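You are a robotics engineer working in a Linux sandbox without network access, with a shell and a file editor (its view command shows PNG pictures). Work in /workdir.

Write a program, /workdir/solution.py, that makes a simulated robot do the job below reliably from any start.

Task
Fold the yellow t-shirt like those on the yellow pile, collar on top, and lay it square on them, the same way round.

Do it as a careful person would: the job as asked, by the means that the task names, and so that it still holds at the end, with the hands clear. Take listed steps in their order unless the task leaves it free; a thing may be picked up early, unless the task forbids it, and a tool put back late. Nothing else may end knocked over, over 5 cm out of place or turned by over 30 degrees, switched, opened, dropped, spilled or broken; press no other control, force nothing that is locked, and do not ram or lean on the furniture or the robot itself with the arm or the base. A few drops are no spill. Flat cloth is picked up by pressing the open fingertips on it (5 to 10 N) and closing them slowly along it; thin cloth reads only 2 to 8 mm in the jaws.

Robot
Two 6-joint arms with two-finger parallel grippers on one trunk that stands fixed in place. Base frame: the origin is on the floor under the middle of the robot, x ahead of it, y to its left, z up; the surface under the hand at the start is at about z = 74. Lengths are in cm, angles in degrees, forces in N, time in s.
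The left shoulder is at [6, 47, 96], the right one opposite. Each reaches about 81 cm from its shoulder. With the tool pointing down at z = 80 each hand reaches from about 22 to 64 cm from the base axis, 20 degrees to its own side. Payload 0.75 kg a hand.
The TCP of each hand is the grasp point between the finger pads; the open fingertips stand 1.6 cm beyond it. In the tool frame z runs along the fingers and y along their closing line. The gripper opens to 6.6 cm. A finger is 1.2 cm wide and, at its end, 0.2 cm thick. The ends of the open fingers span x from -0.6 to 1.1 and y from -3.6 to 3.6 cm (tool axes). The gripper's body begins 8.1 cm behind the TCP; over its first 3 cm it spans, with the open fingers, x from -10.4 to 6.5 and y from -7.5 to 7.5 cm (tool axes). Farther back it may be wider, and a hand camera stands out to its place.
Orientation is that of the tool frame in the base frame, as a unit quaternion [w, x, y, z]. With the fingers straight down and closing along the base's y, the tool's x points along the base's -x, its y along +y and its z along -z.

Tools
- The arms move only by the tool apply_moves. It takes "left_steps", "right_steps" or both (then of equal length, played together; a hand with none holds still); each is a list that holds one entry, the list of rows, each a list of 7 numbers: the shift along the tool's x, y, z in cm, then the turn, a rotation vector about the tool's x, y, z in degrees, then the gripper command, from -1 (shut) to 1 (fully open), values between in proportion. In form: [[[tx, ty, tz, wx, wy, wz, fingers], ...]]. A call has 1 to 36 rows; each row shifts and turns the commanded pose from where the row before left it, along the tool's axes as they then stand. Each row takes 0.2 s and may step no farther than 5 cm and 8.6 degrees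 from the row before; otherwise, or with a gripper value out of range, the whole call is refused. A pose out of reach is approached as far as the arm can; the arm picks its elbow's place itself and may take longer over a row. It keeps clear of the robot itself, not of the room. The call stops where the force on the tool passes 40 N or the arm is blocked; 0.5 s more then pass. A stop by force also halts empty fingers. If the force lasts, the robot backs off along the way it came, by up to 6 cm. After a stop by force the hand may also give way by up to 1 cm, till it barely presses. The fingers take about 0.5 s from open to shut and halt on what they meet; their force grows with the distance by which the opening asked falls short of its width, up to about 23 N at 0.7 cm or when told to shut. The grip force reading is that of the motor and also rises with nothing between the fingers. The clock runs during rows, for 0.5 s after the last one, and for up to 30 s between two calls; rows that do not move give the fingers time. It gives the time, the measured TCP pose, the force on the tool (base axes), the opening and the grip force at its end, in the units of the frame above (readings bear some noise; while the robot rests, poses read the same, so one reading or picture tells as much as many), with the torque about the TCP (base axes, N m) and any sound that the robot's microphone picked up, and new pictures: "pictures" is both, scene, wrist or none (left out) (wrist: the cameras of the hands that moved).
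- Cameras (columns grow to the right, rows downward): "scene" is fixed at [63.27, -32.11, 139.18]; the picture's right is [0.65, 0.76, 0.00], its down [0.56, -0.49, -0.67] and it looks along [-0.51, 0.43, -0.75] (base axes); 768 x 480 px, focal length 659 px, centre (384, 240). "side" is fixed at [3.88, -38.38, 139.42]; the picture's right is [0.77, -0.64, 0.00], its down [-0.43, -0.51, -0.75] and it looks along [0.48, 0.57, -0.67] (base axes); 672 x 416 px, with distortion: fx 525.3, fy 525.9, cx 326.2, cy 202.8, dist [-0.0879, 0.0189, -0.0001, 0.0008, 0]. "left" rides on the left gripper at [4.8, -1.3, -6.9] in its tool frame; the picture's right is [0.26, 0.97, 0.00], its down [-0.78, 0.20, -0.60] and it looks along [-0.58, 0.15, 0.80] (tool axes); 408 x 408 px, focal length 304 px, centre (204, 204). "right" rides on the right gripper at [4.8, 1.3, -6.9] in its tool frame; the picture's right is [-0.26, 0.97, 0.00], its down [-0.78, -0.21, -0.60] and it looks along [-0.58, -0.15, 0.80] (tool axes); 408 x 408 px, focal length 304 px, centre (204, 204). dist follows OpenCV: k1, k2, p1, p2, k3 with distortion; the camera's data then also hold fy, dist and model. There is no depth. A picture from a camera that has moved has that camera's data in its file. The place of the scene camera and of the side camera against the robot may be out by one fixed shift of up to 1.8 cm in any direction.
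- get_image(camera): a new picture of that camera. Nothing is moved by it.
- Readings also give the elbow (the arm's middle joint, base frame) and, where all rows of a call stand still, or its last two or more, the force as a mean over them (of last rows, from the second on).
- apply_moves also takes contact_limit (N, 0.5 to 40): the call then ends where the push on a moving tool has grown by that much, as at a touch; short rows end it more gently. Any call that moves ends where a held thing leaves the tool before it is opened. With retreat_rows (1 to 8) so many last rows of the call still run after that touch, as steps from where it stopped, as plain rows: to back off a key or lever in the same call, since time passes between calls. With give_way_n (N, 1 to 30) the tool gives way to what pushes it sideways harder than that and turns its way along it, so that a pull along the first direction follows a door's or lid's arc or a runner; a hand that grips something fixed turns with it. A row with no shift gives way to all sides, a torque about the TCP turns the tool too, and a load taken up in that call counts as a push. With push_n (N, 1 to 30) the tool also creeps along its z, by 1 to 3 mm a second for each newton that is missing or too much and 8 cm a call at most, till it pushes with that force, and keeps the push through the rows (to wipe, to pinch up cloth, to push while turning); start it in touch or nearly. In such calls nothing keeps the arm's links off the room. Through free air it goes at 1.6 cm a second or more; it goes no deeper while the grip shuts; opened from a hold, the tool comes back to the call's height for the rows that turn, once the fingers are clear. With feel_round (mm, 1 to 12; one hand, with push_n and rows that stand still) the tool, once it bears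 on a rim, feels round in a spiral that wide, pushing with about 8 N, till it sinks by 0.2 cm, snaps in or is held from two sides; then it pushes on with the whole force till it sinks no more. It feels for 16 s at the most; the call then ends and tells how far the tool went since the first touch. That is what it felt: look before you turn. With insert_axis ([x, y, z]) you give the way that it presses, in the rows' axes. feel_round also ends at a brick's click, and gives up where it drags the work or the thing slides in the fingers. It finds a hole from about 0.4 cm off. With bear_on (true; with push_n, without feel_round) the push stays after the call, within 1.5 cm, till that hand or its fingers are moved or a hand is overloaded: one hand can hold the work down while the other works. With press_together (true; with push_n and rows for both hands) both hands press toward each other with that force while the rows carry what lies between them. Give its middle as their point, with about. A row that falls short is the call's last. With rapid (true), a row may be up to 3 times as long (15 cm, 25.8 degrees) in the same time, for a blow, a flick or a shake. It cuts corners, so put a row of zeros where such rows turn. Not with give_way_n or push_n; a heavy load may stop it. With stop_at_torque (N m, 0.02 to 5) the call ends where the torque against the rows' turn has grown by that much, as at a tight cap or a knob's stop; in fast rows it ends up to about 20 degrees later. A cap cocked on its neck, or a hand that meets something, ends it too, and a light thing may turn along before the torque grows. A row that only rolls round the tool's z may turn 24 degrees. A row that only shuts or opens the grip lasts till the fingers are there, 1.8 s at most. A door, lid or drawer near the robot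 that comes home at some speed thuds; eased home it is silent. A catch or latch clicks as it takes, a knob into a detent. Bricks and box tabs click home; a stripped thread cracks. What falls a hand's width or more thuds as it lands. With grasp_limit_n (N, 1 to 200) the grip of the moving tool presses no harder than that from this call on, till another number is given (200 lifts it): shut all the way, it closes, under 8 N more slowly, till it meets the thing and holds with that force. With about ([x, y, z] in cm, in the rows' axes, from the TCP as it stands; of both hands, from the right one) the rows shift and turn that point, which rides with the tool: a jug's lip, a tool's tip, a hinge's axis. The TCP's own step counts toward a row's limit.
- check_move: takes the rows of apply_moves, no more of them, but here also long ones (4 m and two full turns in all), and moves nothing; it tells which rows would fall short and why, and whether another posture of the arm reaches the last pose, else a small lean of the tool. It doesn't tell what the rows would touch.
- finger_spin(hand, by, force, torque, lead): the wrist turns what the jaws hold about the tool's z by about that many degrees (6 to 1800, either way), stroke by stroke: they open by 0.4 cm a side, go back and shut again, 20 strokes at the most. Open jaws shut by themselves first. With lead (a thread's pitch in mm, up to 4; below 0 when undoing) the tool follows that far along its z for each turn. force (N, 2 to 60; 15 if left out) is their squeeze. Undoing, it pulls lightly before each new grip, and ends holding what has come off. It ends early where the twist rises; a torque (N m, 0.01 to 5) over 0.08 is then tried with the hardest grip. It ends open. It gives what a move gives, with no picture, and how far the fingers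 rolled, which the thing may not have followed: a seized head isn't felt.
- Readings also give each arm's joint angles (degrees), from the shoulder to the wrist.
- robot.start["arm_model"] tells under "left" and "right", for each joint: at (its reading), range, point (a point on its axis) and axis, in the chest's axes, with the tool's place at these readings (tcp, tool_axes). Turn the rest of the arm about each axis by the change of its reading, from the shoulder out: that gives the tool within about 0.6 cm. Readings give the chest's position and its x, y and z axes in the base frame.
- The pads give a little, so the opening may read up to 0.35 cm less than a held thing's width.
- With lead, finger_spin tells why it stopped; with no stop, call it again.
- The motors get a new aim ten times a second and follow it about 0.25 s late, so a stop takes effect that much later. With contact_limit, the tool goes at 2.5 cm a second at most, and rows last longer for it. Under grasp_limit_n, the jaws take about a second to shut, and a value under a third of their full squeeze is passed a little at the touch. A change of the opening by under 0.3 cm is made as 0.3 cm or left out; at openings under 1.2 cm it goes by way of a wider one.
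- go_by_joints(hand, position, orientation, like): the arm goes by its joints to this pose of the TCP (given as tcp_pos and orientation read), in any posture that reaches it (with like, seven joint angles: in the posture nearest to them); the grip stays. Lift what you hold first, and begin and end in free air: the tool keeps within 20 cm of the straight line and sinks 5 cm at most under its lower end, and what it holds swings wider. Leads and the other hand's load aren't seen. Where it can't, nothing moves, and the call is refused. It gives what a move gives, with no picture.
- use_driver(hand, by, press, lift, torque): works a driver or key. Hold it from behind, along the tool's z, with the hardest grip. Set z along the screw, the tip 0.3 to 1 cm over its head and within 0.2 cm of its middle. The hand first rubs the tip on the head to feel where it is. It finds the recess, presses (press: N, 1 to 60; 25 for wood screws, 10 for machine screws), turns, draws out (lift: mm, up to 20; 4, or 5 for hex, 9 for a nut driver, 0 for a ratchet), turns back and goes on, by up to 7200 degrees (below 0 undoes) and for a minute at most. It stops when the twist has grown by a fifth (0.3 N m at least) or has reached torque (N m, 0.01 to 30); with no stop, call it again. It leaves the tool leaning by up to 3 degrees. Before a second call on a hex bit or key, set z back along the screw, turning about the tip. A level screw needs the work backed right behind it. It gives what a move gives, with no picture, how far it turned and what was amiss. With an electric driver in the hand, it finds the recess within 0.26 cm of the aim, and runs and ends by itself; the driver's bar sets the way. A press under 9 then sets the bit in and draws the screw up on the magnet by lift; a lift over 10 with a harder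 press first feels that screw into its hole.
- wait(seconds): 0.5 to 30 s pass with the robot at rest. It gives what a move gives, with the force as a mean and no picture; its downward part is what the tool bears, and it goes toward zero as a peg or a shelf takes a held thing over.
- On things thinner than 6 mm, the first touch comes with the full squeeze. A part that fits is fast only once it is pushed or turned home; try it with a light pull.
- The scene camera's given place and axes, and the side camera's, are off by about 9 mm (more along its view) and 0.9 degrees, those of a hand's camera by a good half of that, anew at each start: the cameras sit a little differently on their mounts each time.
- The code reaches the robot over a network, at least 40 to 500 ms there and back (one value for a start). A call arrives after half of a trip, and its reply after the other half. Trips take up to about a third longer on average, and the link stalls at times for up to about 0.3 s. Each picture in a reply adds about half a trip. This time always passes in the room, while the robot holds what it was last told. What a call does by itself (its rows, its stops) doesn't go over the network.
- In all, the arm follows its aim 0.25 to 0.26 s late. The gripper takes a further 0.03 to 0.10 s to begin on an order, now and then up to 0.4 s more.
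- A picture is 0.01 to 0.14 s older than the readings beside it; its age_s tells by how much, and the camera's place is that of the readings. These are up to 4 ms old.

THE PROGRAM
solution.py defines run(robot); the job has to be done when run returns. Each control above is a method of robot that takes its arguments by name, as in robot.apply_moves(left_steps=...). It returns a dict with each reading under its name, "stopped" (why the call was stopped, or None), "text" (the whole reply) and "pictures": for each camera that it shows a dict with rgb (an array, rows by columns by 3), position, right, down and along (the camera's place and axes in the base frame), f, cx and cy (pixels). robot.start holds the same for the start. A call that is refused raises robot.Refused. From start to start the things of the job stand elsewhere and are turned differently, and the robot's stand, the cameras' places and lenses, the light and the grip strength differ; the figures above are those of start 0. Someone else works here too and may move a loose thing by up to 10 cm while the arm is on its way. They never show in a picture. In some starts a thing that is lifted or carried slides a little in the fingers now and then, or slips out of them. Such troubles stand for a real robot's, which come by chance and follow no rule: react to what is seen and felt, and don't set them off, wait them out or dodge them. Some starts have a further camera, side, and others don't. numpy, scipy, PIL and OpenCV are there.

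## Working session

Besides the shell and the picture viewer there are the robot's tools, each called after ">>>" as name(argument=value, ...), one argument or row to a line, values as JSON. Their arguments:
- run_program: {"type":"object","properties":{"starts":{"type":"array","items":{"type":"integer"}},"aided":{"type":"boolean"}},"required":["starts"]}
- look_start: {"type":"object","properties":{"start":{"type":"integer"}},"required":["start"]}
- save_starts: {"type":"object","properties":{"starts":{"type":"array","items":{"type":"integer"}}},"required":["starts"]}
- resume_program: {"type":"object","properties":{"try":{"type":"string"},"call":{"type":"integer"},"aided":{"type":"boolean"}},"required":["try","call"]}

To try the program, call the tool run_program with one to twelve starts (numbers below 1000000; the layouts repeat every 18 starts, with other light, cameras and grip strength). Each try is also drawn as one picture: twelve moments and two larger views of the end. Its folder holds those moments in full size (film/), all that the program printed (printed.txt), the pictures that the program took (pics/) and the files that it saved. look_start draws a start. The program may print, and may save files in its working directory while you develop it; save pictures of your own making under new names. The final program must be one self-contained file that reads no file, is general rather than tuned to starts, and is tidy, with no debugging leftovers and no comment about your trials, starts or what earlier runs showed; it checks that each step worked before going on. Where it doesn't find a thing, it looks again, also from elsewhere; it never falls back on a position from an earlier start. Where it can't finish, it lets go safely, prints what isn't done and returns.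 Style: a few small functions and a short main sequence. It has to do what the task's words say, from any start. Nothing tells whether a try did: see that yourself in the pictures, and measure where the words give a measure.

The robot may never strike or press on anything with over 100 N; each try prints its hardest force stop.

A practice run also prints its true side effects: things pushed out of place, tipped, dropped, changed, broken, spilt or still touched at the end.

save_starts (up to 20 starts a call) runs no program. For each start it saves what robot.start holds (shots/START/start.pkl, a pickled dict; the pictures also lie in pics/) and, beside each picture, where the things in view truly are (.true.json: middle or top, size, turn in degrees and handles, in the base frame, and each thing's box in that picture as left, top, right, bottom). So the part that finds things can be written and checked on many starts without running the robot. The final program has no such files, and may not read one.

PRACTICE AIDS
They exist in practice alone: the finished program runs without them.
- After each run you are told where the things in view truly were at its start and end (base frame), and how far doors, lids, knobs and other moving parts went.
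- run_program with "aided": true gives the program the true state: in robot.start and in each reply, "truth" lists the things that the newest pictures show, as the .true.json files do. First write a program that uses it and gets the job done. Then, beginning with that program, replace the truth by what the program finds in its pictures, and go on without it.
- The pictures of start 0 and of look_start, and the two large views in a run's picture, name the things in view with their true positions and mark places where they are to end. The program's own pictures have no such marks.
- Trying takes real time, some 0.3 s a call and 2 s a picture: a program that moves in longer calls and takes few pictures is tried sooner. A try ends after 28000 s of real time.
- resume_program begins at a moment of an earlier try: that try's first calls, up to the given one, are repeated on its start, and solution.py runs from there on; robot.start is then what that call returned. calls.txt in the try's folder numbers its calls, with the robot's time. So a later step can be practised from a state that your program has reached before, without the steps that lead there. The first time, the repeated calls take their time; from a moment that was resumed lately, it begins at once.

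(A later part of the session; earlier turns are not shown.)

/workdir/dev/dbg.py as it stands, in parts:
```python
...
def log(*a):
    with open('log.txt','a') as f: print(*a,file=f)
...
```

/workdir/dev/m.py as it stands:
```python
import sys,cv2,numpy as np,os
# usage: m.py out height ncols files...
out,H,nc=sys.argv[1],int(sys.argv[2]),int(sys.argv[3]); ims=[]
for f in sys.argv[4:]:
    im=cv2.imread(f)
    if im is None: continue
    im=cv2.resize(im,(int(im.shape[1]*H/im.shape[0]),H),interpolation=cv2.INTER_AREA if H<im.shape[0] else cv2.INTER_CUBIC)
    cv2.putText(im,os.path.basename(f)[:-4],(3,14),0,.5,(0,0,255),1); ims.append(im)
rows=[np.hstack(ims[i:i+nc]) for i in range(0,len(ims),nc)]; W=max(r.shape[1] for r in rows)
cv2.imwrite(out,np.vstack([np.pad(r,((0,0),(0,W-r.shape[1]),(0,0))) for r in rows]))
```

```bash
cd /workdir; for s in 0 13 14; do echo "=== $s"; grep -E 'push_pile|PILE|LOOK' runs/013_start$s/log.txt | tail -12| cut -c1-260; done; tail -5 runs/013_start0/calls.txt | cut -c1-400; cat runs/013_start0/printed.txt | tail
```

```text
=== 0
LOOK 6 call 34 _cloth/cloth [('neck', [71.6, -1.9, 74.2], 'hem', [[30.0, -1.6, 74.2], [29.2, -8.1, 74.2]], 'top', 76.1)]
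LOOK 7 call 44 _cloth/cloth [('neck', [47.3, -5.2, 74.2], 'hem', [[34.5, -1.8, 74.2], [33.1, -8.0, 74.1]], 'top', 77.7)]
LOOK 8 call 46 _pile/pile [('neck', [47.3, -5.2, 74.2], 'hem', [[34.5, -1.8, 74.2], [33.1, -8.0, 74.1]], 'top', 77.7), ([37.2, -45.5, 77.1], -57.0), ([37.5, -46.6, 75.0], -59.0)]
PILE 37.5-45.5j 35.0
LOOK 9 call 52 _cloth/cloth [('neck', [72.8, -4.6, 74.2], 'hem', [[60.0, -1.1, 74.1], [57.0, -6.9, 74.1]], 'top', 77.8), ([37.2, -45.5, 77.1], -57.0)]
 53 push_pile/hover t=154 r [ 40.8 -58.5  78.9 125.    0.   18.    1. ] off [-0.4 -0.8  0.2 -0.9 -0.3 -0.1] F [ 0.6 -0.6  1. ] w 6.55 
 54 push_pile/hover t=156 r [ 40.8 -58.5  75.5 125.    0.   18.    1. ] off [-0.3 -0.8  0.1 -1.  -0.3  0. ] F [0.6 0.2 1.8] w 6.55 
 55 push_pile t=158 r [ 36.7 -50.1  75.3 121.1  -1.1  17.6   1. ] off [-0.3 -0.7 -0.5 -0.9  0.4  0.7] F [ 3.8 -1.5 -1.2] w 6.55 
 56 push_pile t=161 r [ 34.6 -43.4  75.6 116.   -1.1  17.9   1. ] off [ 0.1 -1.1 -0.  -1.   0.1  0.2] F [ 3.4 -2.1 -0.8] w 6.55 
 57 push_pile t=163 r [ 33.1 -36.7  75.4 110.8  -1.1  18.3   1. ] off [ 0.6 -1.1  0.2 -1.8 -0.7  0. ] F [ 2.2 -3.3  5.2] w 6.55 
 58 push_pile t=165 r [ 32.2 -29.8  75.1 105.6  -1.   18.6   1. ] off [ 0.7 -1.6  0.4 -1.7 -0.8 -0. ] F [-0.3 -8.2 15.1] w 6.59 
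 59 push_pile t=167 r [ 32.  -22.8  74.9 100.5  -0.7  18.8   1. ] off [ 1.1 -6.7  0.5  1.6 -1.  -0.5] F [ 0.6  0.8 -0.4] w 6.55 ERR stopped in row 5 (right hand): the force on the tool passed its limit at 40 N (the readings are from after the stop); the comman
=== 13
LOOK 5 call 27 _cloth/cloth [('neck', [43.8, 22.8, 74.2], 'hem', [[38.9, -19.3, 74.2], [47.7, -19.5, 74.2]], 'top', 76.1), ([35.8, -37.7, 77.1], -58.0), ([36.1, -38.9, 75.0], -61.0)]
LOOK 6 call 34 _cloth/cloth [('neck', [70.8, -2.7, 74.2], 'hem', [[29.2, 0.5, 74.2], [28.8, -8.3, 74.2]], 'top', 76.1), ([35.8, -37.7, 77.1], -58.0), ([36.1, -38.9, 75.0], -61.0)]
LOOK 7 call 50 _cloth/cloth [('neck', [46.5, -5.3, 74.2], 'hem', [[33.1, 1.5, 74.2], [31.4, -8.0, 74.1]], 'top', 77.6), ([35.8, -37.7, 77.1], -58.0), ([36.1, -38.9, 75.0], -61.0)]
LOOK 8 call 52 _pile/pile [('neck', [46.5, -5.3, 74.2], 'hem', [[33.1, 1.5, 74.2], [31.4, -8.0, 74.1]], 'top', 77.6), ([35.8, -37.7, 77.1], -58.0), ([36.1, -38.9, 75.0], -61.0)]
PILE 35.7-37.9j 31.0
LOOK 9 call 58 _cloth/cloth [('neck', [72.3, -7.2, 74.2], 'hem', [[59.1, 0.3, 74.1], [55.9, -8.6, 74.1]], 'top', 77.6), ([35.8, -37.7, 77.1], -58.0), ([36.1, -38.9, 75.0], -61.0)]
 59 push_pile/hover t=172 r [ 37.9 -51.3  78.9 121.    0.   18.    1. ] off [ 0.3 -0.8  0.8 -0.6 -0.3 -0.6] F [-0.3  0.4  1.4] w 6.59 
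 60 push_pile/hover t=174 r [ 37.9 -51.3  75.5 121.    0.   18.    1. ] off [ 0.4 -0.9  0.7 -0.7 -0.3 -0.6] F [0.9 0.6 1.3] w 6.59 
 61 push_pile t=175 r [ 34.6 -43.7  74.9 115.5   1.   19.3   1. ] off [ 0.2 -1.1  0.1 -0.9  0.3  0.1] F [ 2.6 -0.8 -1.6] w 6.59 
 62 push_pile t=177 r [ 32.9 -36.8  75.1 109.5   1.3  18.9   1. ] off [ 0.4 -1.1  0.1 -0.4  0.2 -0.1] F [ 3.4 -0.9 -3.3] w 6.59 
 63 push_pile t=179 r [ 31.8 -29.7  75.2 103.5   1.6  18.4   1. ] off [ 0.1 -1.2 -0.  -0.7  0.7 -0.6] F [-0.2 -0.6 -0.1] w 6.59 
 64 push_pile t=181 r [ 31.5 -22.5  75.3  97.4   1.6  17.9   1. ] off [ 0.7 -2.4  0.4 -0.2 -0.2 -0.5] F [ 0.8  0.2 -1.1] w 6.59 ERR stopped in row 5 (right hand): the force on the tool passed its limit at 40 N (the readings are from after the stop); the comman
=== 14
LOOK 3 call 11 _cloth/cloth [('neck', [44.3, 22.6, 74.2], 'hem', [[29.0, -20.9, 74.2], [62.0, -19.9, 74.2]], 'top', 74.9), ([37.1, -38.7, 77.1], -88.0), ([37.0, -39.5, 75.0], -91.0)]
LOOK 4 call 22 _cloth/cloth [('neck', [41.1, 22.7, 74.2], 'hem', [[39.1, -20.3, 74.2], [58.1, -20.0, 74.2]], 'top', 76.2), ([37.1, -38.7, 77.1], -88.0), ([37.0, -39.5, 75.0], -91.0)]
LOOK 5 call 33 _cloth/cloth [('neck', [43.4, 22.6, 74.2], 'hem', [[39.4, -19.8, 74.2], [45.8, -20.2, 74.3]], 'top', 77.1), ([37.1, -38.7, 77.1], -88.0), ([37.0, -39.5, 75.0], -91.0)]
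LOOK 6 call 40 _cloth/cloth [('neck', [70.6, 8.4, 74.2], 'hem', [[28.5, 10.8, 74.2], [28.0, 3.4, 74.2]], 'top', 76.7), ([37.1, -38.7, 77.1], -88.0), ([37.0, -39.5, 75.0], -91.0)]
LOOK 7 call 50 _cloth/cloth [('neck', [46.1, 7.4, 74.2], 'hem', [[30.0, 10.2, 74.1], [30.0, 3.5, 74.1]], 'top', 77.9), ([37.1, -38.7, 77.1], -88.0), ([37.0, -39.5, 75.0], -91.0)]
LOOK 8 call 52 _pile/pile [('neck', [46.1, 7.4, 74.2], 'hem', [[30.0, 10.2, 74.1], [30.0, 3.5, 74.1]], 'top', 77.9), ([37.1, -38.7, 77.1], -88.0), ([37.0, -39.5, 75.0], -91.0)]
PILE 36.5-38.4j -0.0
 53 push_pile/hover t=158 r [ 36.5 -50.9  78.9  90.    0.   18.    1. ] off [ 0.  -0.2 -0.2  0.2 -0.   0.1] F [ 0.6 -0.3  1.8] w 6.61 
 54 push_pile/hover t=159 r [ 36.5 -50.9  75.5  90.    0.   18.    1. ] off [-0.1 -0.1 -0.3  0.1 -0.   0.2] F [ 1.4 -0.3  1.4] w 6.61 
 55 push_pile t=162 r [ 37.2 -40.4  75.7  89.   -0.5  17.4   1. ] off [-0.8 -0.3 -0.9 -0.2  1.2 -0.4] F [ 0.1 -1.1 -1.4] w 6.61 
 56 push_pile t=164 r [ 37.5 -32.4  76.   91.   -0.6  17.6   1. ] off [-0.4 -0.7 -0.4 -0.5  0.5 -0.3] F [-1.5 -1.2  2.6] w 6.61 
 57 push_pile t=166 r [ 37.6 -24.4  75.7  93.   -0.7  17.7   1. ] off [ 0.4 -5.3 -0.1 -1.8 -0.4 -0.2] F [-0.4 -0.5 -1.6] w 6.61 ERR stopped in row 7 (right hand): the force on the tool passed its limit at 40 N (the readings are from after the stop); the comman
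55 158.5 s apply_moves
56 160.7 s apply_moves
57 162.9 s apply_moves
58 165.3 s apply_moves
59 166.8 s apply_moves
```

```bash
cd /workdir; python3 dev/m.py /tmp/a.png 310 4 runs/013_start0/L07.png runs/013_start2/L07.png runs/013_start13/L07.png runs/013_start8/L07.png runs/013_start10/L07.png runs/013_start12/L07.png runs/013_start14/L07.png runs/013_start14/L06.png; ls runs/013_start12/pics | grep scene | tr '\n' ' '; grep -E 'SNAP|LOOK' runs/013_start12/log.txt | cut -c1-250
```

```text
000_scene.json 000_scene.png 054_scene.json 054_scene.png 055_scene.json 055_scene.png 056_scene.json 056_scene.png 057_scene.json 057_scene.png 094_scene.json 094_scene.png 095_scene.json 095_scene.png 096_scene.json 096_scene.png 097_scene.json 097_scene.png LOOK 1 call 2 first_look [('neck', [21.4, 0.9, 74.2], 'hem', [[65.7, -13.5, 74.2], [63.9, 19.8, 74.2]], 'top', 74.8), ([41.6, -41.2, 77.1], -82.0), ([41.8, -41.4, 75.0], -84.0)]
LOOK 2 call 4 first_look [('neck', [21.4, 0.9, 74.2], 'hem', [[65.7, -13.5, 74.2], [63.9, 19.8, 74.2]], 'top', 74.8)]
LOOK 3 call 11 _cloth/cloth [('neck', [43.2, 21.8, 74.2], 'hem', [[30.0, -22.2, 74.2], [63.0, -18.1, 74.2]], 'top', 76.8), ([41.6, -41.2, 77.1], -82.0)]
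LOOK 4 call 19 _cloth/cloth [('neck', [40.0, 21.1, 74.2], 'hem', [[39.6, -20.4, 74.2], [59.6, -20.3, 74.2]], 'top', 76.5), ([41.6, -41.2, 77.1], -82.0)]
LOOK 5 call 27 _cloth/cloth [('neck', [42.5, 21.4, 74.2], 'hem', [[39.2, -20.3, 74.2], [44.8, -20.9, 74.2]], 'top', 76.7), ([41.6, -41.2, 77.1], -82.0)]
LOOK 6 call 34 _cloth/cloth [('neck', [70.1, 5.4, 74.2], 'hem', [[29.4, 11.1, 74.2], [28.5, 5.3, 74.2]], 'top', 76.5), ([41.6, -41.2, 77.1], -82.0)]
SNAP 39 [([69.6, 5.7, 74.2], [[50.9, 13.2, 74.2], [50.0, 7.1, 74.1], [60.3, 11.3, 74.5], [62.6, 9.7, 74.1]])]
SNAP 40 [([58.1, 4.2, 74.2], [[42.3, 12.7, 74.1], [41.3, 8.1, 74.2], [49.2, 10.5, 74.5], [51.5, 8.7, 74.1]])]
SNAP 41 [([47.3, 3.3, 74.2], [[32.8, 11.6, 74.1], [32.4, 6.9, 74.1], [38.7, 9.5, 74.5], [41.1, 7.6, 74.1]])]
SNAP 42 [([47.3, 3.3, 74.2], [[32.8, 11.6, 74.1], [32.4, 7.0, 74.1], [38.7, 9.5, 74.5], [41.1, 7.6, 74.1]])]
LOOK 7 call 44 _cloth/cloth [('neck', [47.3, 3.3, 74.2], 'hem', [[32.8, 11.6, 74.1], [32.4, 7.0, 74.1]], 'top', 77.9), ([41.6, -41.2, 77.1], -82.0)]
LOOK 8 call 46 _pile/pile [('neck', [47.3, 3.3, 74.2], 'hem', [[32.8, 11.6, 74.1], [32.4, 7.0, 74.1]], 'top', 77.9), ([41.6, -41.2, 77.1], -82.0), ([41.8, -41.4, 75.0], -84.0)]
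LOOK 9 call 55 _pile/pile [('neck', [47.3, 3.3, 74.2], 'hem', [[32.8, 11.6, 74.1], [32.4, 7.0, 74.1]], 'top', 77.9), ([38.0, -16.0, 77.1], -80.0), ([38.2, -15.8, 75.0], -82.0)]
LOOK 10 call 57 _cloth/cloth [('neck', [47.3, 3.3, 74.2], 'hem', [[32.8, 11.6, 74.1], [32.4, 7.0, 74.1]], 'top', 77.9), ([38.0, -16.0, 77.1], -80.0), ([38.2, -15.8, 75.0], -82.0)]
SNAP 71 [([31.0, 3.0, 98.0], [[34.4, 12.3, 74.1], [33.2, 7.8, 74.1], [33.0, 0.0, 84.0], [29.4, 8.3, 99.6]])]
SNAP 72 [([30.2, -20.5, 99.8], [[25.4, -0.5, 75.3], [28.2, -0.9, 76.4], [33.7, -21.2, 86.8], [28.2, -15.4, 100.7]])]
SNAP 73 [([44.9, -17.3, 78.4], [[25.4, -0.5, 75.3], [27.8, -1.3, 76.8], [37.0, -21.9, 78.2], [42.6, -12.6, 79.5]])]
SNAP 74 [([44.9, -17.4, 78.3], [[25.4, -0.5, 75.4], [27.7, -1.3, 76.9], [37.0, -22.0, 78.2], [42.8, -12.6, 79.0]])]
LOOK 11 call 76 _pile/pile [('neck', [44.9, -17.4, 78.3], 'hem', [[25.4, -0.5, 75.4], [27.7, -1.3, 76.9]], 'top', 83.5), ([38.1, -16.0, 77.1], -80.0), ([38.2, -15.8, 75.0], -82.0)]
```

View /tmp/a.png

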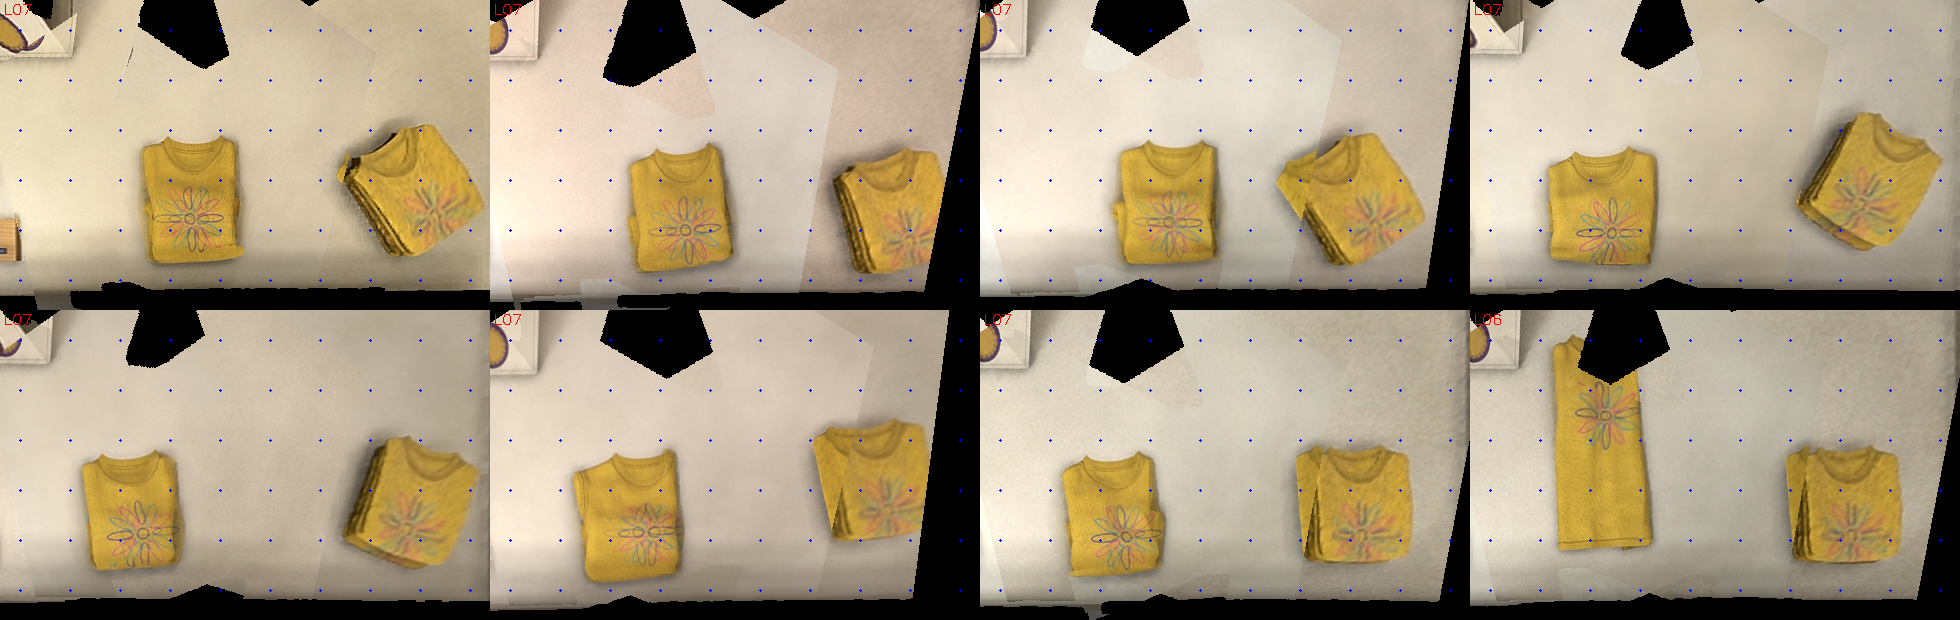

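```bash
cd /workdir; cat > /tmp/touch.py <<'E'
import re,glob,numpy as np
def parse(run):
    out=[]
    for l in open(run+'/log.txt'):
        m=re.match(r'\s*(\d+) (\S+) t=(\d+) ([lr]) \[(.*?)\] off \[(.*?)\] F \[(.*?)\] w (\S+)(.*)',l)
        if m: out.append((int(m[1]),m[2],m[4],np.array(m[5].split(),float),np.array(m[6].split(),float),np.array(m[7].split(),float),float(m[8]),m[9]))
    return out
if __name__=='__main__':
  for run in sorted(glob.glob('runs/013_*')):
    print(run)
    for h in 'lr':
        print('  ',h,' | '.join(f"{p[0]:.0f},{p[1]:.0f} L{p[5]:.0f} z{p[2]+o[2]:.1f} F{F[2]:.0f}" for c,t,hh,p,o,F,w,e in parse(run) if hh==h and t.endswith('shut_on') and p[6]>-.9)[:200])
E
python3 /tmp/touch.py; cp /tmp/touch.py dev/touch.py; for s in 0 13 14 8; do grep -E 'push_pile' runs/012_start$s/log.txt | head -5| cut -c1-160;  grep -E 'LOOK (8|9)' runs/012_start$s/log.txt | sed 's/.*top//' ; done; grep push_pile runs/013_start12/log.txt | cut -c1-160
```

```text
runs/013_start0
   l 35,14 L-11 z74.3 F16 | 49,16 L26 z74.2 F9 | 48,4 L17 z74.4 F9
   r 38,-23 L-9 z74.2 F18 | 50,-22 L29 z74.7 F10 | 49,-9 L28 z74.9 F10
runs/013_start10
   l 37,19 L-12 z74.3 F14 | 50,19 L27 z74.6 F9 | 49,15 L18 z74.5 F10
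   r 37,-18 L-11 z74.2 F15 | 50,-18 L27 z74.5 F9 | 50,-18 L27 z74.3 F13 | 50,-18 L27 z74.4 F12 | 50,2 L36 z74.7 F7
runs/013_start12
   l 30,16 L-6 z74.2 F15 | 47,18 L32 z75.0 F9 | 46,15 L23 z75.0 F10 | 42,16 L23 z74.9 F12 | 42,16 L23 z74.9 F16 | 42,16 L23 z75.1 F15 | 42,16 L23 z74.9 F12
   r 37,-20 L-6 z74.2 F15 | 51,-19 L32 z75.1 F9 | 47,1 L30 z75.5 F10 | 44,-1 L30 z75.4 F11 | 44,-1 L30 z75.3 F14 | 44,-1 L30 z75.6 F15 | 44,-1 L30 z75.2 F15
runs/013_start13
   l 36,19 L-9 z74.3 F16 | 49,19 L29 z74.8 F9 | 48,5 L20 z74.8 F9 | 48,5 L20 z74.8 F11 | 48,5 L20 z74.7 F12
   r 36,-18 L-11 z74.2 F15 | 50,-18 L28 z74.7 F9 | 49,-9 L27 z74.8 F8
runs/013_start14
   l 36,18 L-8 z74.3 F15 | 49,19 L30 z75.0 F9 | 48,15 L21 z74.9 F8
   r 36,-19 L-10 z74.1 F11 | 36,-19 L-10 z74.2 F18 | 50,-18 L28 z74.6 F9 | 50,-18 L28 z74.5 F12 | 48,1 L27 z74.8 F9
runs/013_start2
   l 35,17 L-8 z74.1 F12 | 48,18 L30 z74.8 F10 | 48,5 L21 z74.7 F7
   r 37,-19 L-13 z74.3 F16 | 50,-18 L24 z74.2 F10 | 50,-10 L24 z74.2 F8
runs/013_start7
   l 36,18 L-10 z74.4 F16 | 50,18 L28 z74.6 F9
   r 38,-19 L-14 z74.4 F16 | 51,-18 L23 z73.9 F9 | 51,-18 L23 z73.9 F12 | 51,-18 L23 z73.7 F10
runs/013_start8
   l 37,19 L-12 z74.3 F13 | 51,18 L26 z74.3 F9 | 50,16 L17 z74.5 F9 | 41,16 L17 z74.4 F12 | 41,16 L17 z74.4 F15 | 41,16 L17 z74.5 F14 | 41,16 L17 z74.2 F14
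   r 37,-19 L-10 z74.3 F18 | 50,-20 L28 z74.8 F10 | 50,0 L31 z74.7 F8 | 50,0 L31 z74.7 F13 | 50,0 L31 z74.8 F12 | 41,-1 L27 z74.7 F10 | 41,-1 L27 z74.6 F15 | 41,-1 L27 z74.7 F13 | 41,-1 L27 z74.6 F13
 37 push_pile/hover t=116 r [ 40.5 -58.5  78.6 124.1   0.    0.    1. ] off [-0.2  0.1  0.1  0.3  0.8 -0. ] F [ 0.8 -0.4  1.2] w 6.59 
 38 push_pile/hover t=118 r [ 40.5 -58.5  75.2 124.1   0.    0.    1. ] off [-0.1  0.1  0.1  0.4  0.8 -0. ] F [ 1.  -0.3  1. ] w 6.59 
 39 push_pile t=124 r [ 32.5 -21.2  75.   96.    0.    0.    1. ] off [-0.3 -1.1 -0.2  0.3  0.5 -1.1] F [-2.8 -6.5  7.6] w 6.59 
 40 push_pile t=125 r [ 32.7 -23.2  75.   96.    0.    0.    1. ] off [-0.5 -0.4 -0.7  0.6  1.  -1.2] F [ 2.2  2.2 -1.7] w 6.59 
 57 push_pile/hover t=176 l [ 32.6   0.3  79.1 -77.6   0.   30.    1. ] off [-0.2  0.4 -0.5  0.1 -0.1 -0.9] F [ 0.7 -0.7  1.2] w 6.59 
', 76.2), ([34.6, -11.6, 77.1], -83.0), ([34.5, -12.1, 75.0], -83.0)]
', 76.2), ([34.6, -11.6, 77.1], -83.0), ([34.5, -12.1, 75.0], -83.0)]
 37 push_pile/hover t=105 r [ 38.2 -51.7  78.6 123.3   0.    0.    1. ] off [ 0.   0.  -0.2  0.3 -0.  -0. ] F [0.2 0.7 1.1] w 6.59 
 38 push_pile/hover t=107 r [ 38.2 -51.7  75.2 123.3   0.    0.    1. ] off [ 0.  -0.  -0.3  0.3 -0.1  0.1] F [ 1.  -0.1  1.2] w 6.59 
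 39 push_pile t=113 r [ 31.1 -16.8  75.   90.    0.    0.    1. ] off [ 0.  -1.1 -0.3 -0.5  0.3 -0.8] F [-2.8 -7.1  8.5] w 6.59 
 40 push_pile t=114 r [ 31.1 -18.8  75.   90.    0.    0.    1. ] off [-0.7 -0.2 -1.   0.6  0.7 -1.3] F [ 2.8  4.1 -1.3] w 6.59 
 57 push_pile/hover t=164 l [ 34.2   3.9  79.1 -88.6   0.   30.    1. ] off [ 0.   0.3 -0.3 -0.8 -0.2 -0.5] F [ 1.3 -1.2  1.4] w 6.59 
', 76.3), ([35.6, -7.2, 77.1], -89.0), ([35.5, -8.1, 75.0], -89.0)]
', 76.3), ([35.6, -7.2, 77.1], -89.0), ([35.5, -8.1, 75.0], -89.0)]
 37 push_pile/hover t=105 r [ 36.4 -51.   78.6  90.    0.    0.    1. ] off [ 0.1 -0.  -0.2  0.2  0.2  0. ] F [0.2 0.  1.8] w 6.61 
 38 push_pile/hover t=107 r [ 36.4 -51.   75.2  90.    0.    0.    1. ] off [ 0.2 -0.1 -0.2  0.2  0.  -0. ] F [ 0.8 -0.3  1.4] w 6.61 
 39 push_pile t=113 r [ 37.5 -18.7  75.   96.    0.    0.    1. ] off [ 0.9 -1.3 -0.2 -2.3 -0.3 -0.3] F [-1.1 -6.8  9.3] w 6.61 
 40 push_pile t=114 r [ 37.7 -20.7  75.   96.    0.    0.    1. ] off [-0.3 -0.2 -1.   0.2  0.8 -0.9] F [2.  3.3 1.5] w 6.61 
 57 push_pile/hover t=163 l [ 32.2   5.   79.1 -67.4   0.   30.    1. ] off [-0.3  0.3 -0.4 -0.6 -0.2 -0.9] F [ 0.5 -0.9  1.3] w 6.61 
', 77.2), ([37.0, -8.3, 77.1], -79.0), ([37.6, -10.0, 75.0], -82.0)]
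', 77.2), ([37.0, -8.3, 77.1], -79.0), ([37.6, -10.0, 75.0], -82.0)]
 37 push_pile/hover t=106 r [ 37.8 -56.6  78.6  60.8   0.    0.    1. ] off [ 0.3 -0.1  0.2  0.3  0.3 -0.3] F [ 0.4 -0.2  0.9] w 6.6 
 38 push_pile/hover t=107 r [ 37.8 -56.6  75.2  60.8   0.    0.    1. ] off [ 0.1 -0.  -0.   0.1  0.2 -0.1] F [ 0.2 -0.2  1.6] w 6.6 
 39 push_pile t=113 r [ 42. -19.  75.  94.   0.   0.   1.] off [ 0.2 -1.1 -0.3 -0.6  0.2 -0.8] F [-2.3 -6.8  6.4] w 6.6 
 40 push_pile t=114 r [ 42.2 -21.   75.   94.    0.    0.    1. ] off [-0.2  0.1 -0.9  0.2  0.5 -0.6] F [ 1.9  1.1 -0.5] w 6.6 
 57 push_pile/hover t=164 l [ 33.5   1.5  79.1 -90.    0.   30.    1. ] off [ 0.2 -0.1 -0.3 -0.4 -0.1 -0.7] F [ 1.1 -1.6  0.2] w 6.56 
', 76.1), ([36.2, -9.0, 77.1], -89.0), ([36.5, -10.4, 75.0], -90.0)]
', 76.1), ([36.2, -9.0, 77.1], -89.0), ([36.5, -10.4, 75.0], -90.0)]
 47 push_pile/hover t=138 r [ 43.1 -53.1  78.9 100.    0.   18.    1. ] off [ 0.3 -0.1  0.2  0.6  0.8 -0.3] F [0.3 0.6 1.4] w 6.6 
 48 push_pile/hover t=140 r [ 43.1 -53.1  75.5 100.    0.   18.    1. ] off [ 0.1 -0.1  0.3  0.8  0.7 -0.5] F [ 0.6 -0.3  1.9] w 6.6 
 49 push_pile t=142 r [ 41.  -44.4  75.1  98.4  -2.3  20.8   1. ] off [-0.4 -0.5 -0.6  0.6  1.7 -0.4] F [ 3.3 -1.5 -2.4] w 6.6 
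 50 push_pile t=144 r [ 39.5 -38.1  75.7  96.9  -1.7  21.2   1. ] off [-0.4 -0.6 -0.5  0.8  1.5 -0.6] F [ 3.8 -2.2 -1.5] w 6.6 
 51 push_pile t=146 r [ 38.2 -31.7  75.8  95.4  -1.   21.5   1. ] off [-0.4 -0.7 -0.6  0.9  1.2 -1. ] F [ 2.5 -0.4 -1.1] w 6.6 
 52 push_pile t=147 r [ 37.1 -25.3  75.8  93.9  -0.2  21.6   1. ] off [-0.6 -0.8 -0.3  1.   1.  -0.8] F [-2.  -1.7  1.4] w 6.6 
 53 push_pile t=148 r [ 37.2 -27.3  76.3  93.9  -0.2  21.6   1. ] off [-0.4 -0.4 -0.8  0.5  1.3 -0.9] F [ 3.   0.5 -2.5] w 6.6 
 77 push_pile/hover t=237 l [ 30.7  -1.3  79.1 -99.5   0.   30.    1. ] off [-0.3  0.2 -0.6 -0.9 -0.6 -0.9] F [ 0.  -1.3  1.3] w 6.6 
 78 push_pile/hover t=239 l [ 30.7  -1.3  75.7 -99.5   0.   30.    1. ] off [-0.3  0.2 -0.6 -0.7 -0.5 -0.9] F [-0.7  2.2  4.1] w 6.56 
 79 push_pile t=241 l [ 30.5  -9.7  76.1 -97.6  -0.2  34.3   1. ] off [ 0.7  1.7 -0.8  0.4 -0.8 -0.9] F [ 2.2 -7.3  2.7] w 6.6 ERR stopped in row 7 (left hand):
```

```bash
cd /workdir; ls runs/013_start14/film runs/013_start12/film | tr '\n' ' '; python3 - <<'E'
import cv2,glob,numpy as np
ims=[]
for s,f in ((14,-1),(13,-1),(0,-1),(12,-1)):
    p=sorted(glob.glob(f'runs/013_start{s}/film/*'))[f]; im=cv2.imread(p); print(p,im.shape); ims.append(cv2.resize(im,(900,int(900*im.shape[0]/im.shape[1]))))
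h=min(i.shape[0] for i in ims); ims=[i[:h] for i in ims]
cv2.imwrite('/tmp/a.png',np.vstack([np.hstack(ims[:2]),np.hstack(ims[2:])]))
E
```

```text
runs/013_start12/film: 00_0s.png 01_25s.png 02_48s.png 03_69s.png 04_90s.png 05_111s.png 06_117s.png 07_135s.png 08_161s.png 09_195s.png 10_218s.png 11_241s.png  runs/013_start14/film: 00_0s.png 01_10s.png 02_33s.png 03_45s.png 04_61s.png 05_79s.png 06_91s.png 07_112s.png 08_134s.png 09_141s.png 10_155s.png 11_166s.png runs/013_start14/film/11_166s.png (400, 640, 3)
runs/013_start13/film/11_181s.png (400, 640, 3)
runs/013_start0/film/11_167s.png (400, 640, 3)
runs/013_start12/film/11_241s.png (400, 640, 3)
```

View /tmp/a.png

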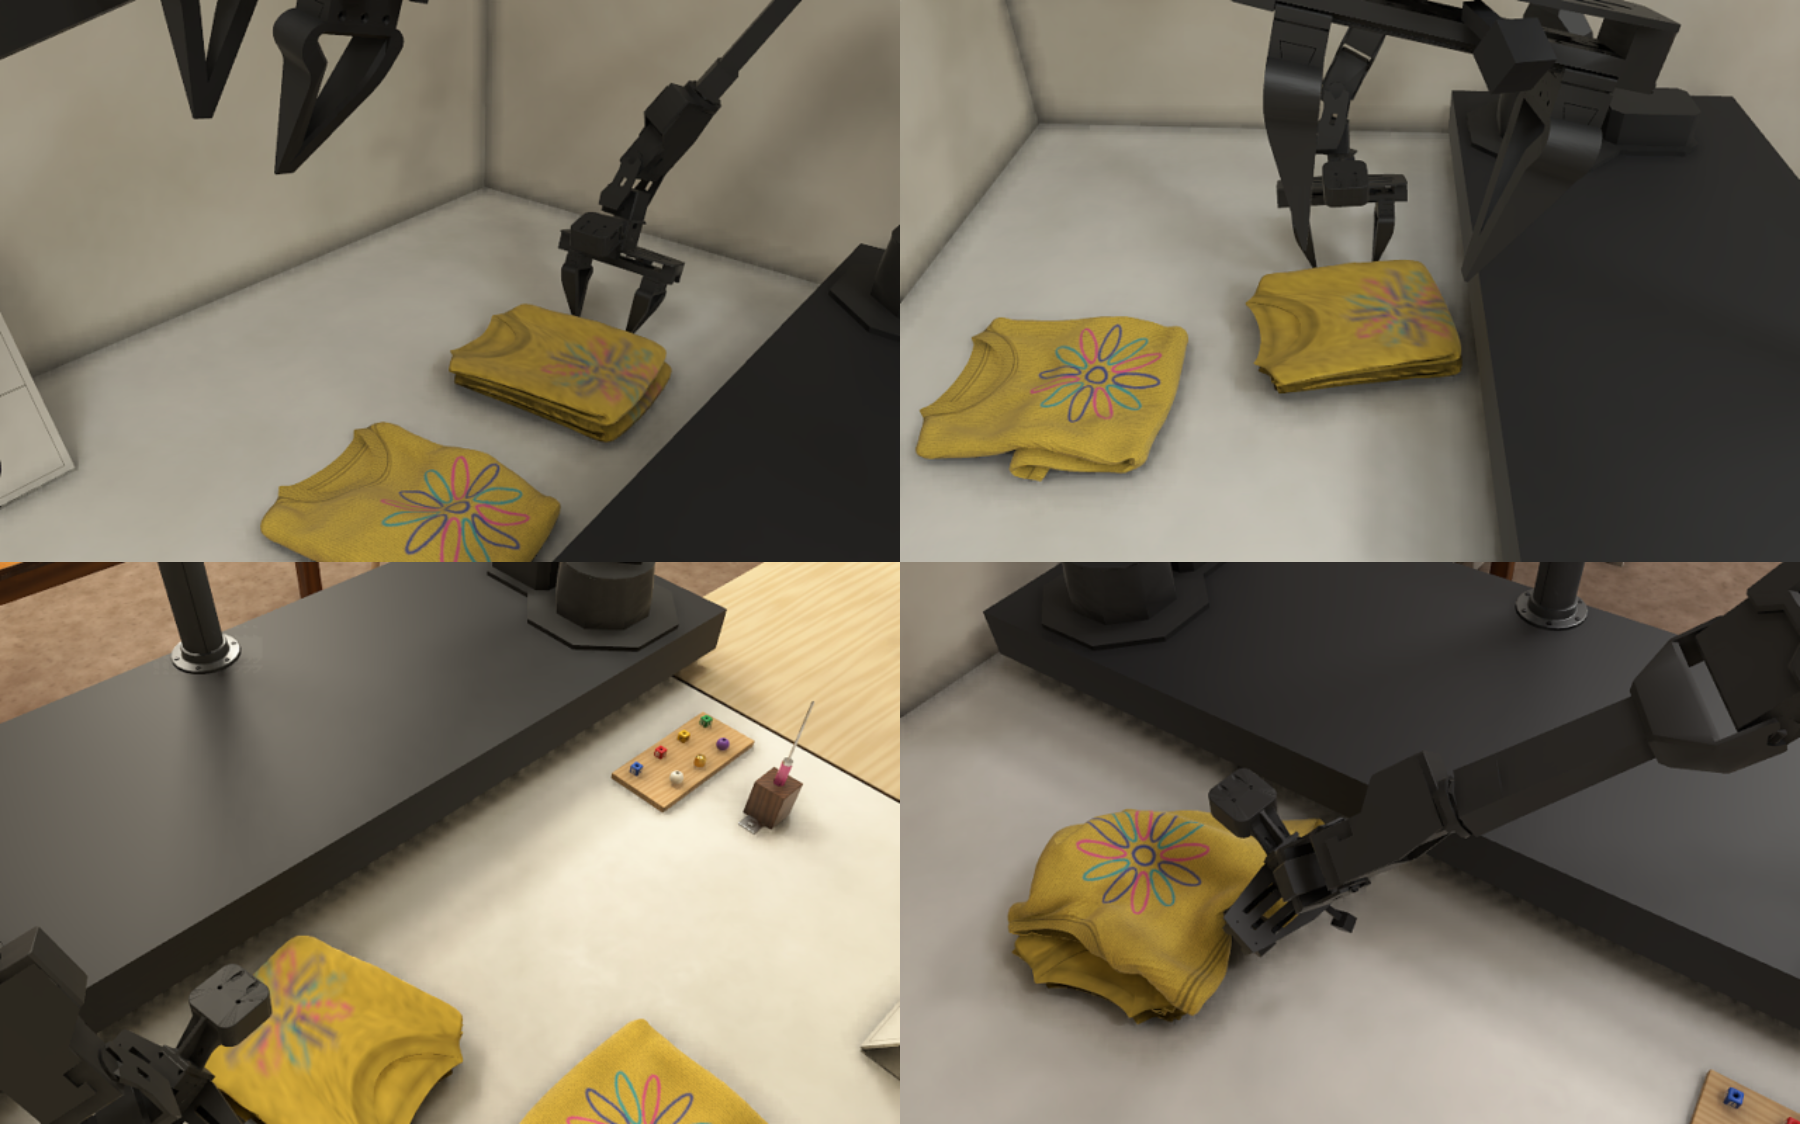

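```bash
cd /workdir; for r in runs/011_start2 runs/011_start3 runs/011_start6 runs/011_start7 runs/012_start2 runs/012_start3 runs/012_start7 runs/012_start8; do echo $r; grep -E 'push_pile' $r/log.txt | tail -7| cut -c5-150 | grep -v '78\.[0-9] \|79\.[0-9] '; done | sed 's/push_pile//; s/ t=[0-9]*//; s/  */ /g'
```

```text
runs/011_start2
runs/011_start3
runs/011_start6
/hover r [ 57.3 -49.1 75.2 99.4 0. 0. 1. ] off [-0.1 0.2 -0.4 0.2 0.5 -0.3] F [0.9 0.4 1.6] w 6.59 
 r [ 45.5 -25.2 75. 110. 0. 0. 1. ] off [ 0.3 -1.3 -0.9 -0.3 0.9 -1.1] F [ 4.6 -1.2 2.9] w 6.59 
 r [ 46.2 -27.1 75. 110. 0. 0. 1. ] off [-0.6 0.9 -0.9 0.4 0.9 -0.3] F [3.3 5. 2.4] w 6.57 
runs/011_start7
runs/012_start2
/hover r [ 34. -57.3 75.2 106.6 0. 0. 1. ] off [ 0.1 -0. 0.2 0.1 0.4 -0.2] F [ 1. -0.9 1.6] w 6.6 
 r [ 33.9 -19.3 75. 94. 0. 0. 1. ] off [ 0.3 -0.8 -0.2 -0.8 0.4 -1. ] F [-1.6 -6.3 6.2] w 6.59 
 r [ 34. -21.3 75. 94. 0. 0. 1. ] off [-0.3 -0.1 -0.9 0.6 1.2 -1.2] F [ 1.9 2.9 -1.8] w 6.59 
/hover l [ 34.3 2.3 75.7 -82.9 0. 30. 1. ] off [-0.5 0.2 -0.5 -0.5 -0.2 -0.6] F [0. 0.4 1.4] w 6.6 
runs/012_start3
/hover r [ 43.5 -58.9 75.2 64.8 0. 0. 1. ] off [ 0.1 0.2 -0.3 0.5 0.4 -0.2] F [ 0.5 -0.1 0.5] w 6.56 
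 r [ 46.9 -29.6 75. 91.1 0. 0. 1. ] off [ 0.5 -1.7 -0.1 -1.8 -0.2 -0.8] F [-1.2 -5.5 9.4] w 6.56 
 r [ 44.2 -18.6 75. 102. 0. 0. 1. ] off [ 0.7 -1.7 -0.1 -1.8 0. -0.5] F [ 0.6 -5.8 10.7] w 6.58 
 r [ 44.7 -20.6 75. 102. 0. 0. 1. ] off [-0.3 -0.3 -0.7 0.3 0.9 -0.4] F [1.4 0.7 0.6] w 6.56 
/hover l [ 33.2 2. 75.7 -70.7 0. 30. 1. ] off [ 0.1 0.1 -0.4 -0. -0.3 -1.1] F [0.5 0.3 2. ] w 6.6 
 l [ 41.1 -9.5 75.5 -83.7 0. 30. 1. ] off [-7.2 10.3 -0.5 12.6 0. -1.7] F [ 0.9 -1.2 5.1] w 6.6 ERR stopped in row 4 (l
runs/012_start7
/hover r [ 49.6 -56.4 75.2 108.9 0. 0. 1. ] off [ 0.2 0.4 -0.1 0.7 -0.1 0.2] F [ 0.9 -0.9 1.9] w 6.55 
 r [ 36.7 -23.4 75. 92. 0. 0. 1. ] off [ 0.2 -0.6 -0.2 -0.9 -0.2 -0.2] F [-1.5 -4.5 4.4] w 6.55 
 r [ 36.7 -25.4 75. 92. 0. 0. 1. ] off [-0.4 0.1 -0.8 0.6 0.7 -0.7] F [ 3.4 1.6 -1.7] w 6.55 
runs/012_start8
/hover l [ 33.5 1.5 75.7 -90. 0. 30. 1. ] off [ 0.1 0.1 -0.4 -0.2 -0. -0.6] F [ 0.7 -1. 0.9] w 6.6 
 l [ 37.9 -9.9 75.5 -98.5 0. 30. 1. ] off [ 0. 0.6 -1.5 0.3 -0.5 -1.5] F [-5.2 6.3 1.8] w 6.6 
 l [ 38.2 -7.9 75.5 -98.5 0. 30. 1. ] off [-0.8 -0.4 -1.5 -0.7 -0.4 -1. ] F [ 6.1 -7.4 1.7] w 6.6 
/hover r [ 35.8 -7.6 75.7 81. 0. -26. 1. ] off [ 0.1 -0.5 -0.8 0.3 -0.1 -1. ] F [-0.5 -1.2 1.9] w 6.6 
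 r [ 41.9 -33. 75.5 60.8 0. -30. 1. ] off [-0.3 0.3 -1.1 1. 0.4 -1.4] F [ 3.6 4.5 -1.1] w 6.6 
 r [ 42.9 -31.3 75.5 60.8 0. -30. 1. ] off [-0.1 -0.4 -0.5 0.7 -0.2 -1. ] F [-4.2 -2.4 1.1] w 6.6 
```

```bash
cd /workdir; python3 - <<'E'
import cv2,glob,numpy as np
ims=[cv2.imread(sorted(glob.glob(f'runs/013_start{s}/film/*'))[-1]) for s in (2,10)]
a=cv2.imread('runs/013_start2/film.png'); print(a.shape)
b=cv2.imread('runs/013_start10/film.png')
h=a.shape[0]
cv2.imwrite('/tmp/a.png',np.vstack([a[int(h*.58):],b[int(h*.58):]]))
E
grep -E '^ 5[23] ' runs/013_start2/log.txt runs/013_start10/log.txt | cut -c1-200; grep LIMIT runs/013_start2/log.txt runs/013_start10/log.txt | cut -c1-200
```

```text
(1000, 1280, 3)
runs/013_start2/log.txt: 52 _cloth/cloth/views t=154 l [ 28.  24. 115. -92.  11.  -8.   1.] off [ 0.4 -0.2 -0.3 -0.3 -1.3 -1. ] F [ 0.1 -0.8 -1.2] w 6.6 
runs/013_start2/log.txt: 52 _cloth/cloth/views t=154 r [ 28. -24. 115.  92. -11.  -8.   1.] off [ 0.1 -0.3 -0.5 -0.3 -0.  -1.7] F [ 0.1  0.6 -1.8] w 6.55 
runs/013_start2/log.txt: 53 push_pile/hover t=157 r [ 34.1 -57.3  78.9 106.6   0.   18.    1. ] off [ 0.1  2.1  9.1  2.7 -1.1 -1. ] F [ 2.6  0.1 -0.9] w 6.55 ERR stopped in row 14 (right hand): the ar
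runs/013_start10/log.txt: 52 _pile/pile/views t=156 r [ 29. -44. 116.  92. -11. -14.   1.] off [ 0.   0.5 -0.2  0.6  0.8 -0.8] F [0.9 1.7 2. ] w 6.6 
runs/013_start10/log.txt: 53 push_pile/hover t=158 r [ 35.9 -58.   78.9  71.1   0.   18.    1. ] off [-0.1  1.9  8.6  4.  -0.1 -1.6] F [ 1.4 -1.3 -2. ] w 6.6 ERR stopped in row 11 (right hand): the ar
runs/013_start2/log.txt:LIMIT turn_cloth left [ 40.9  46.1  50.4 -57.8   9.4   0.   41.2] [45.7 66.9 58.3 -0.  71.1 96.8 49.6]
```

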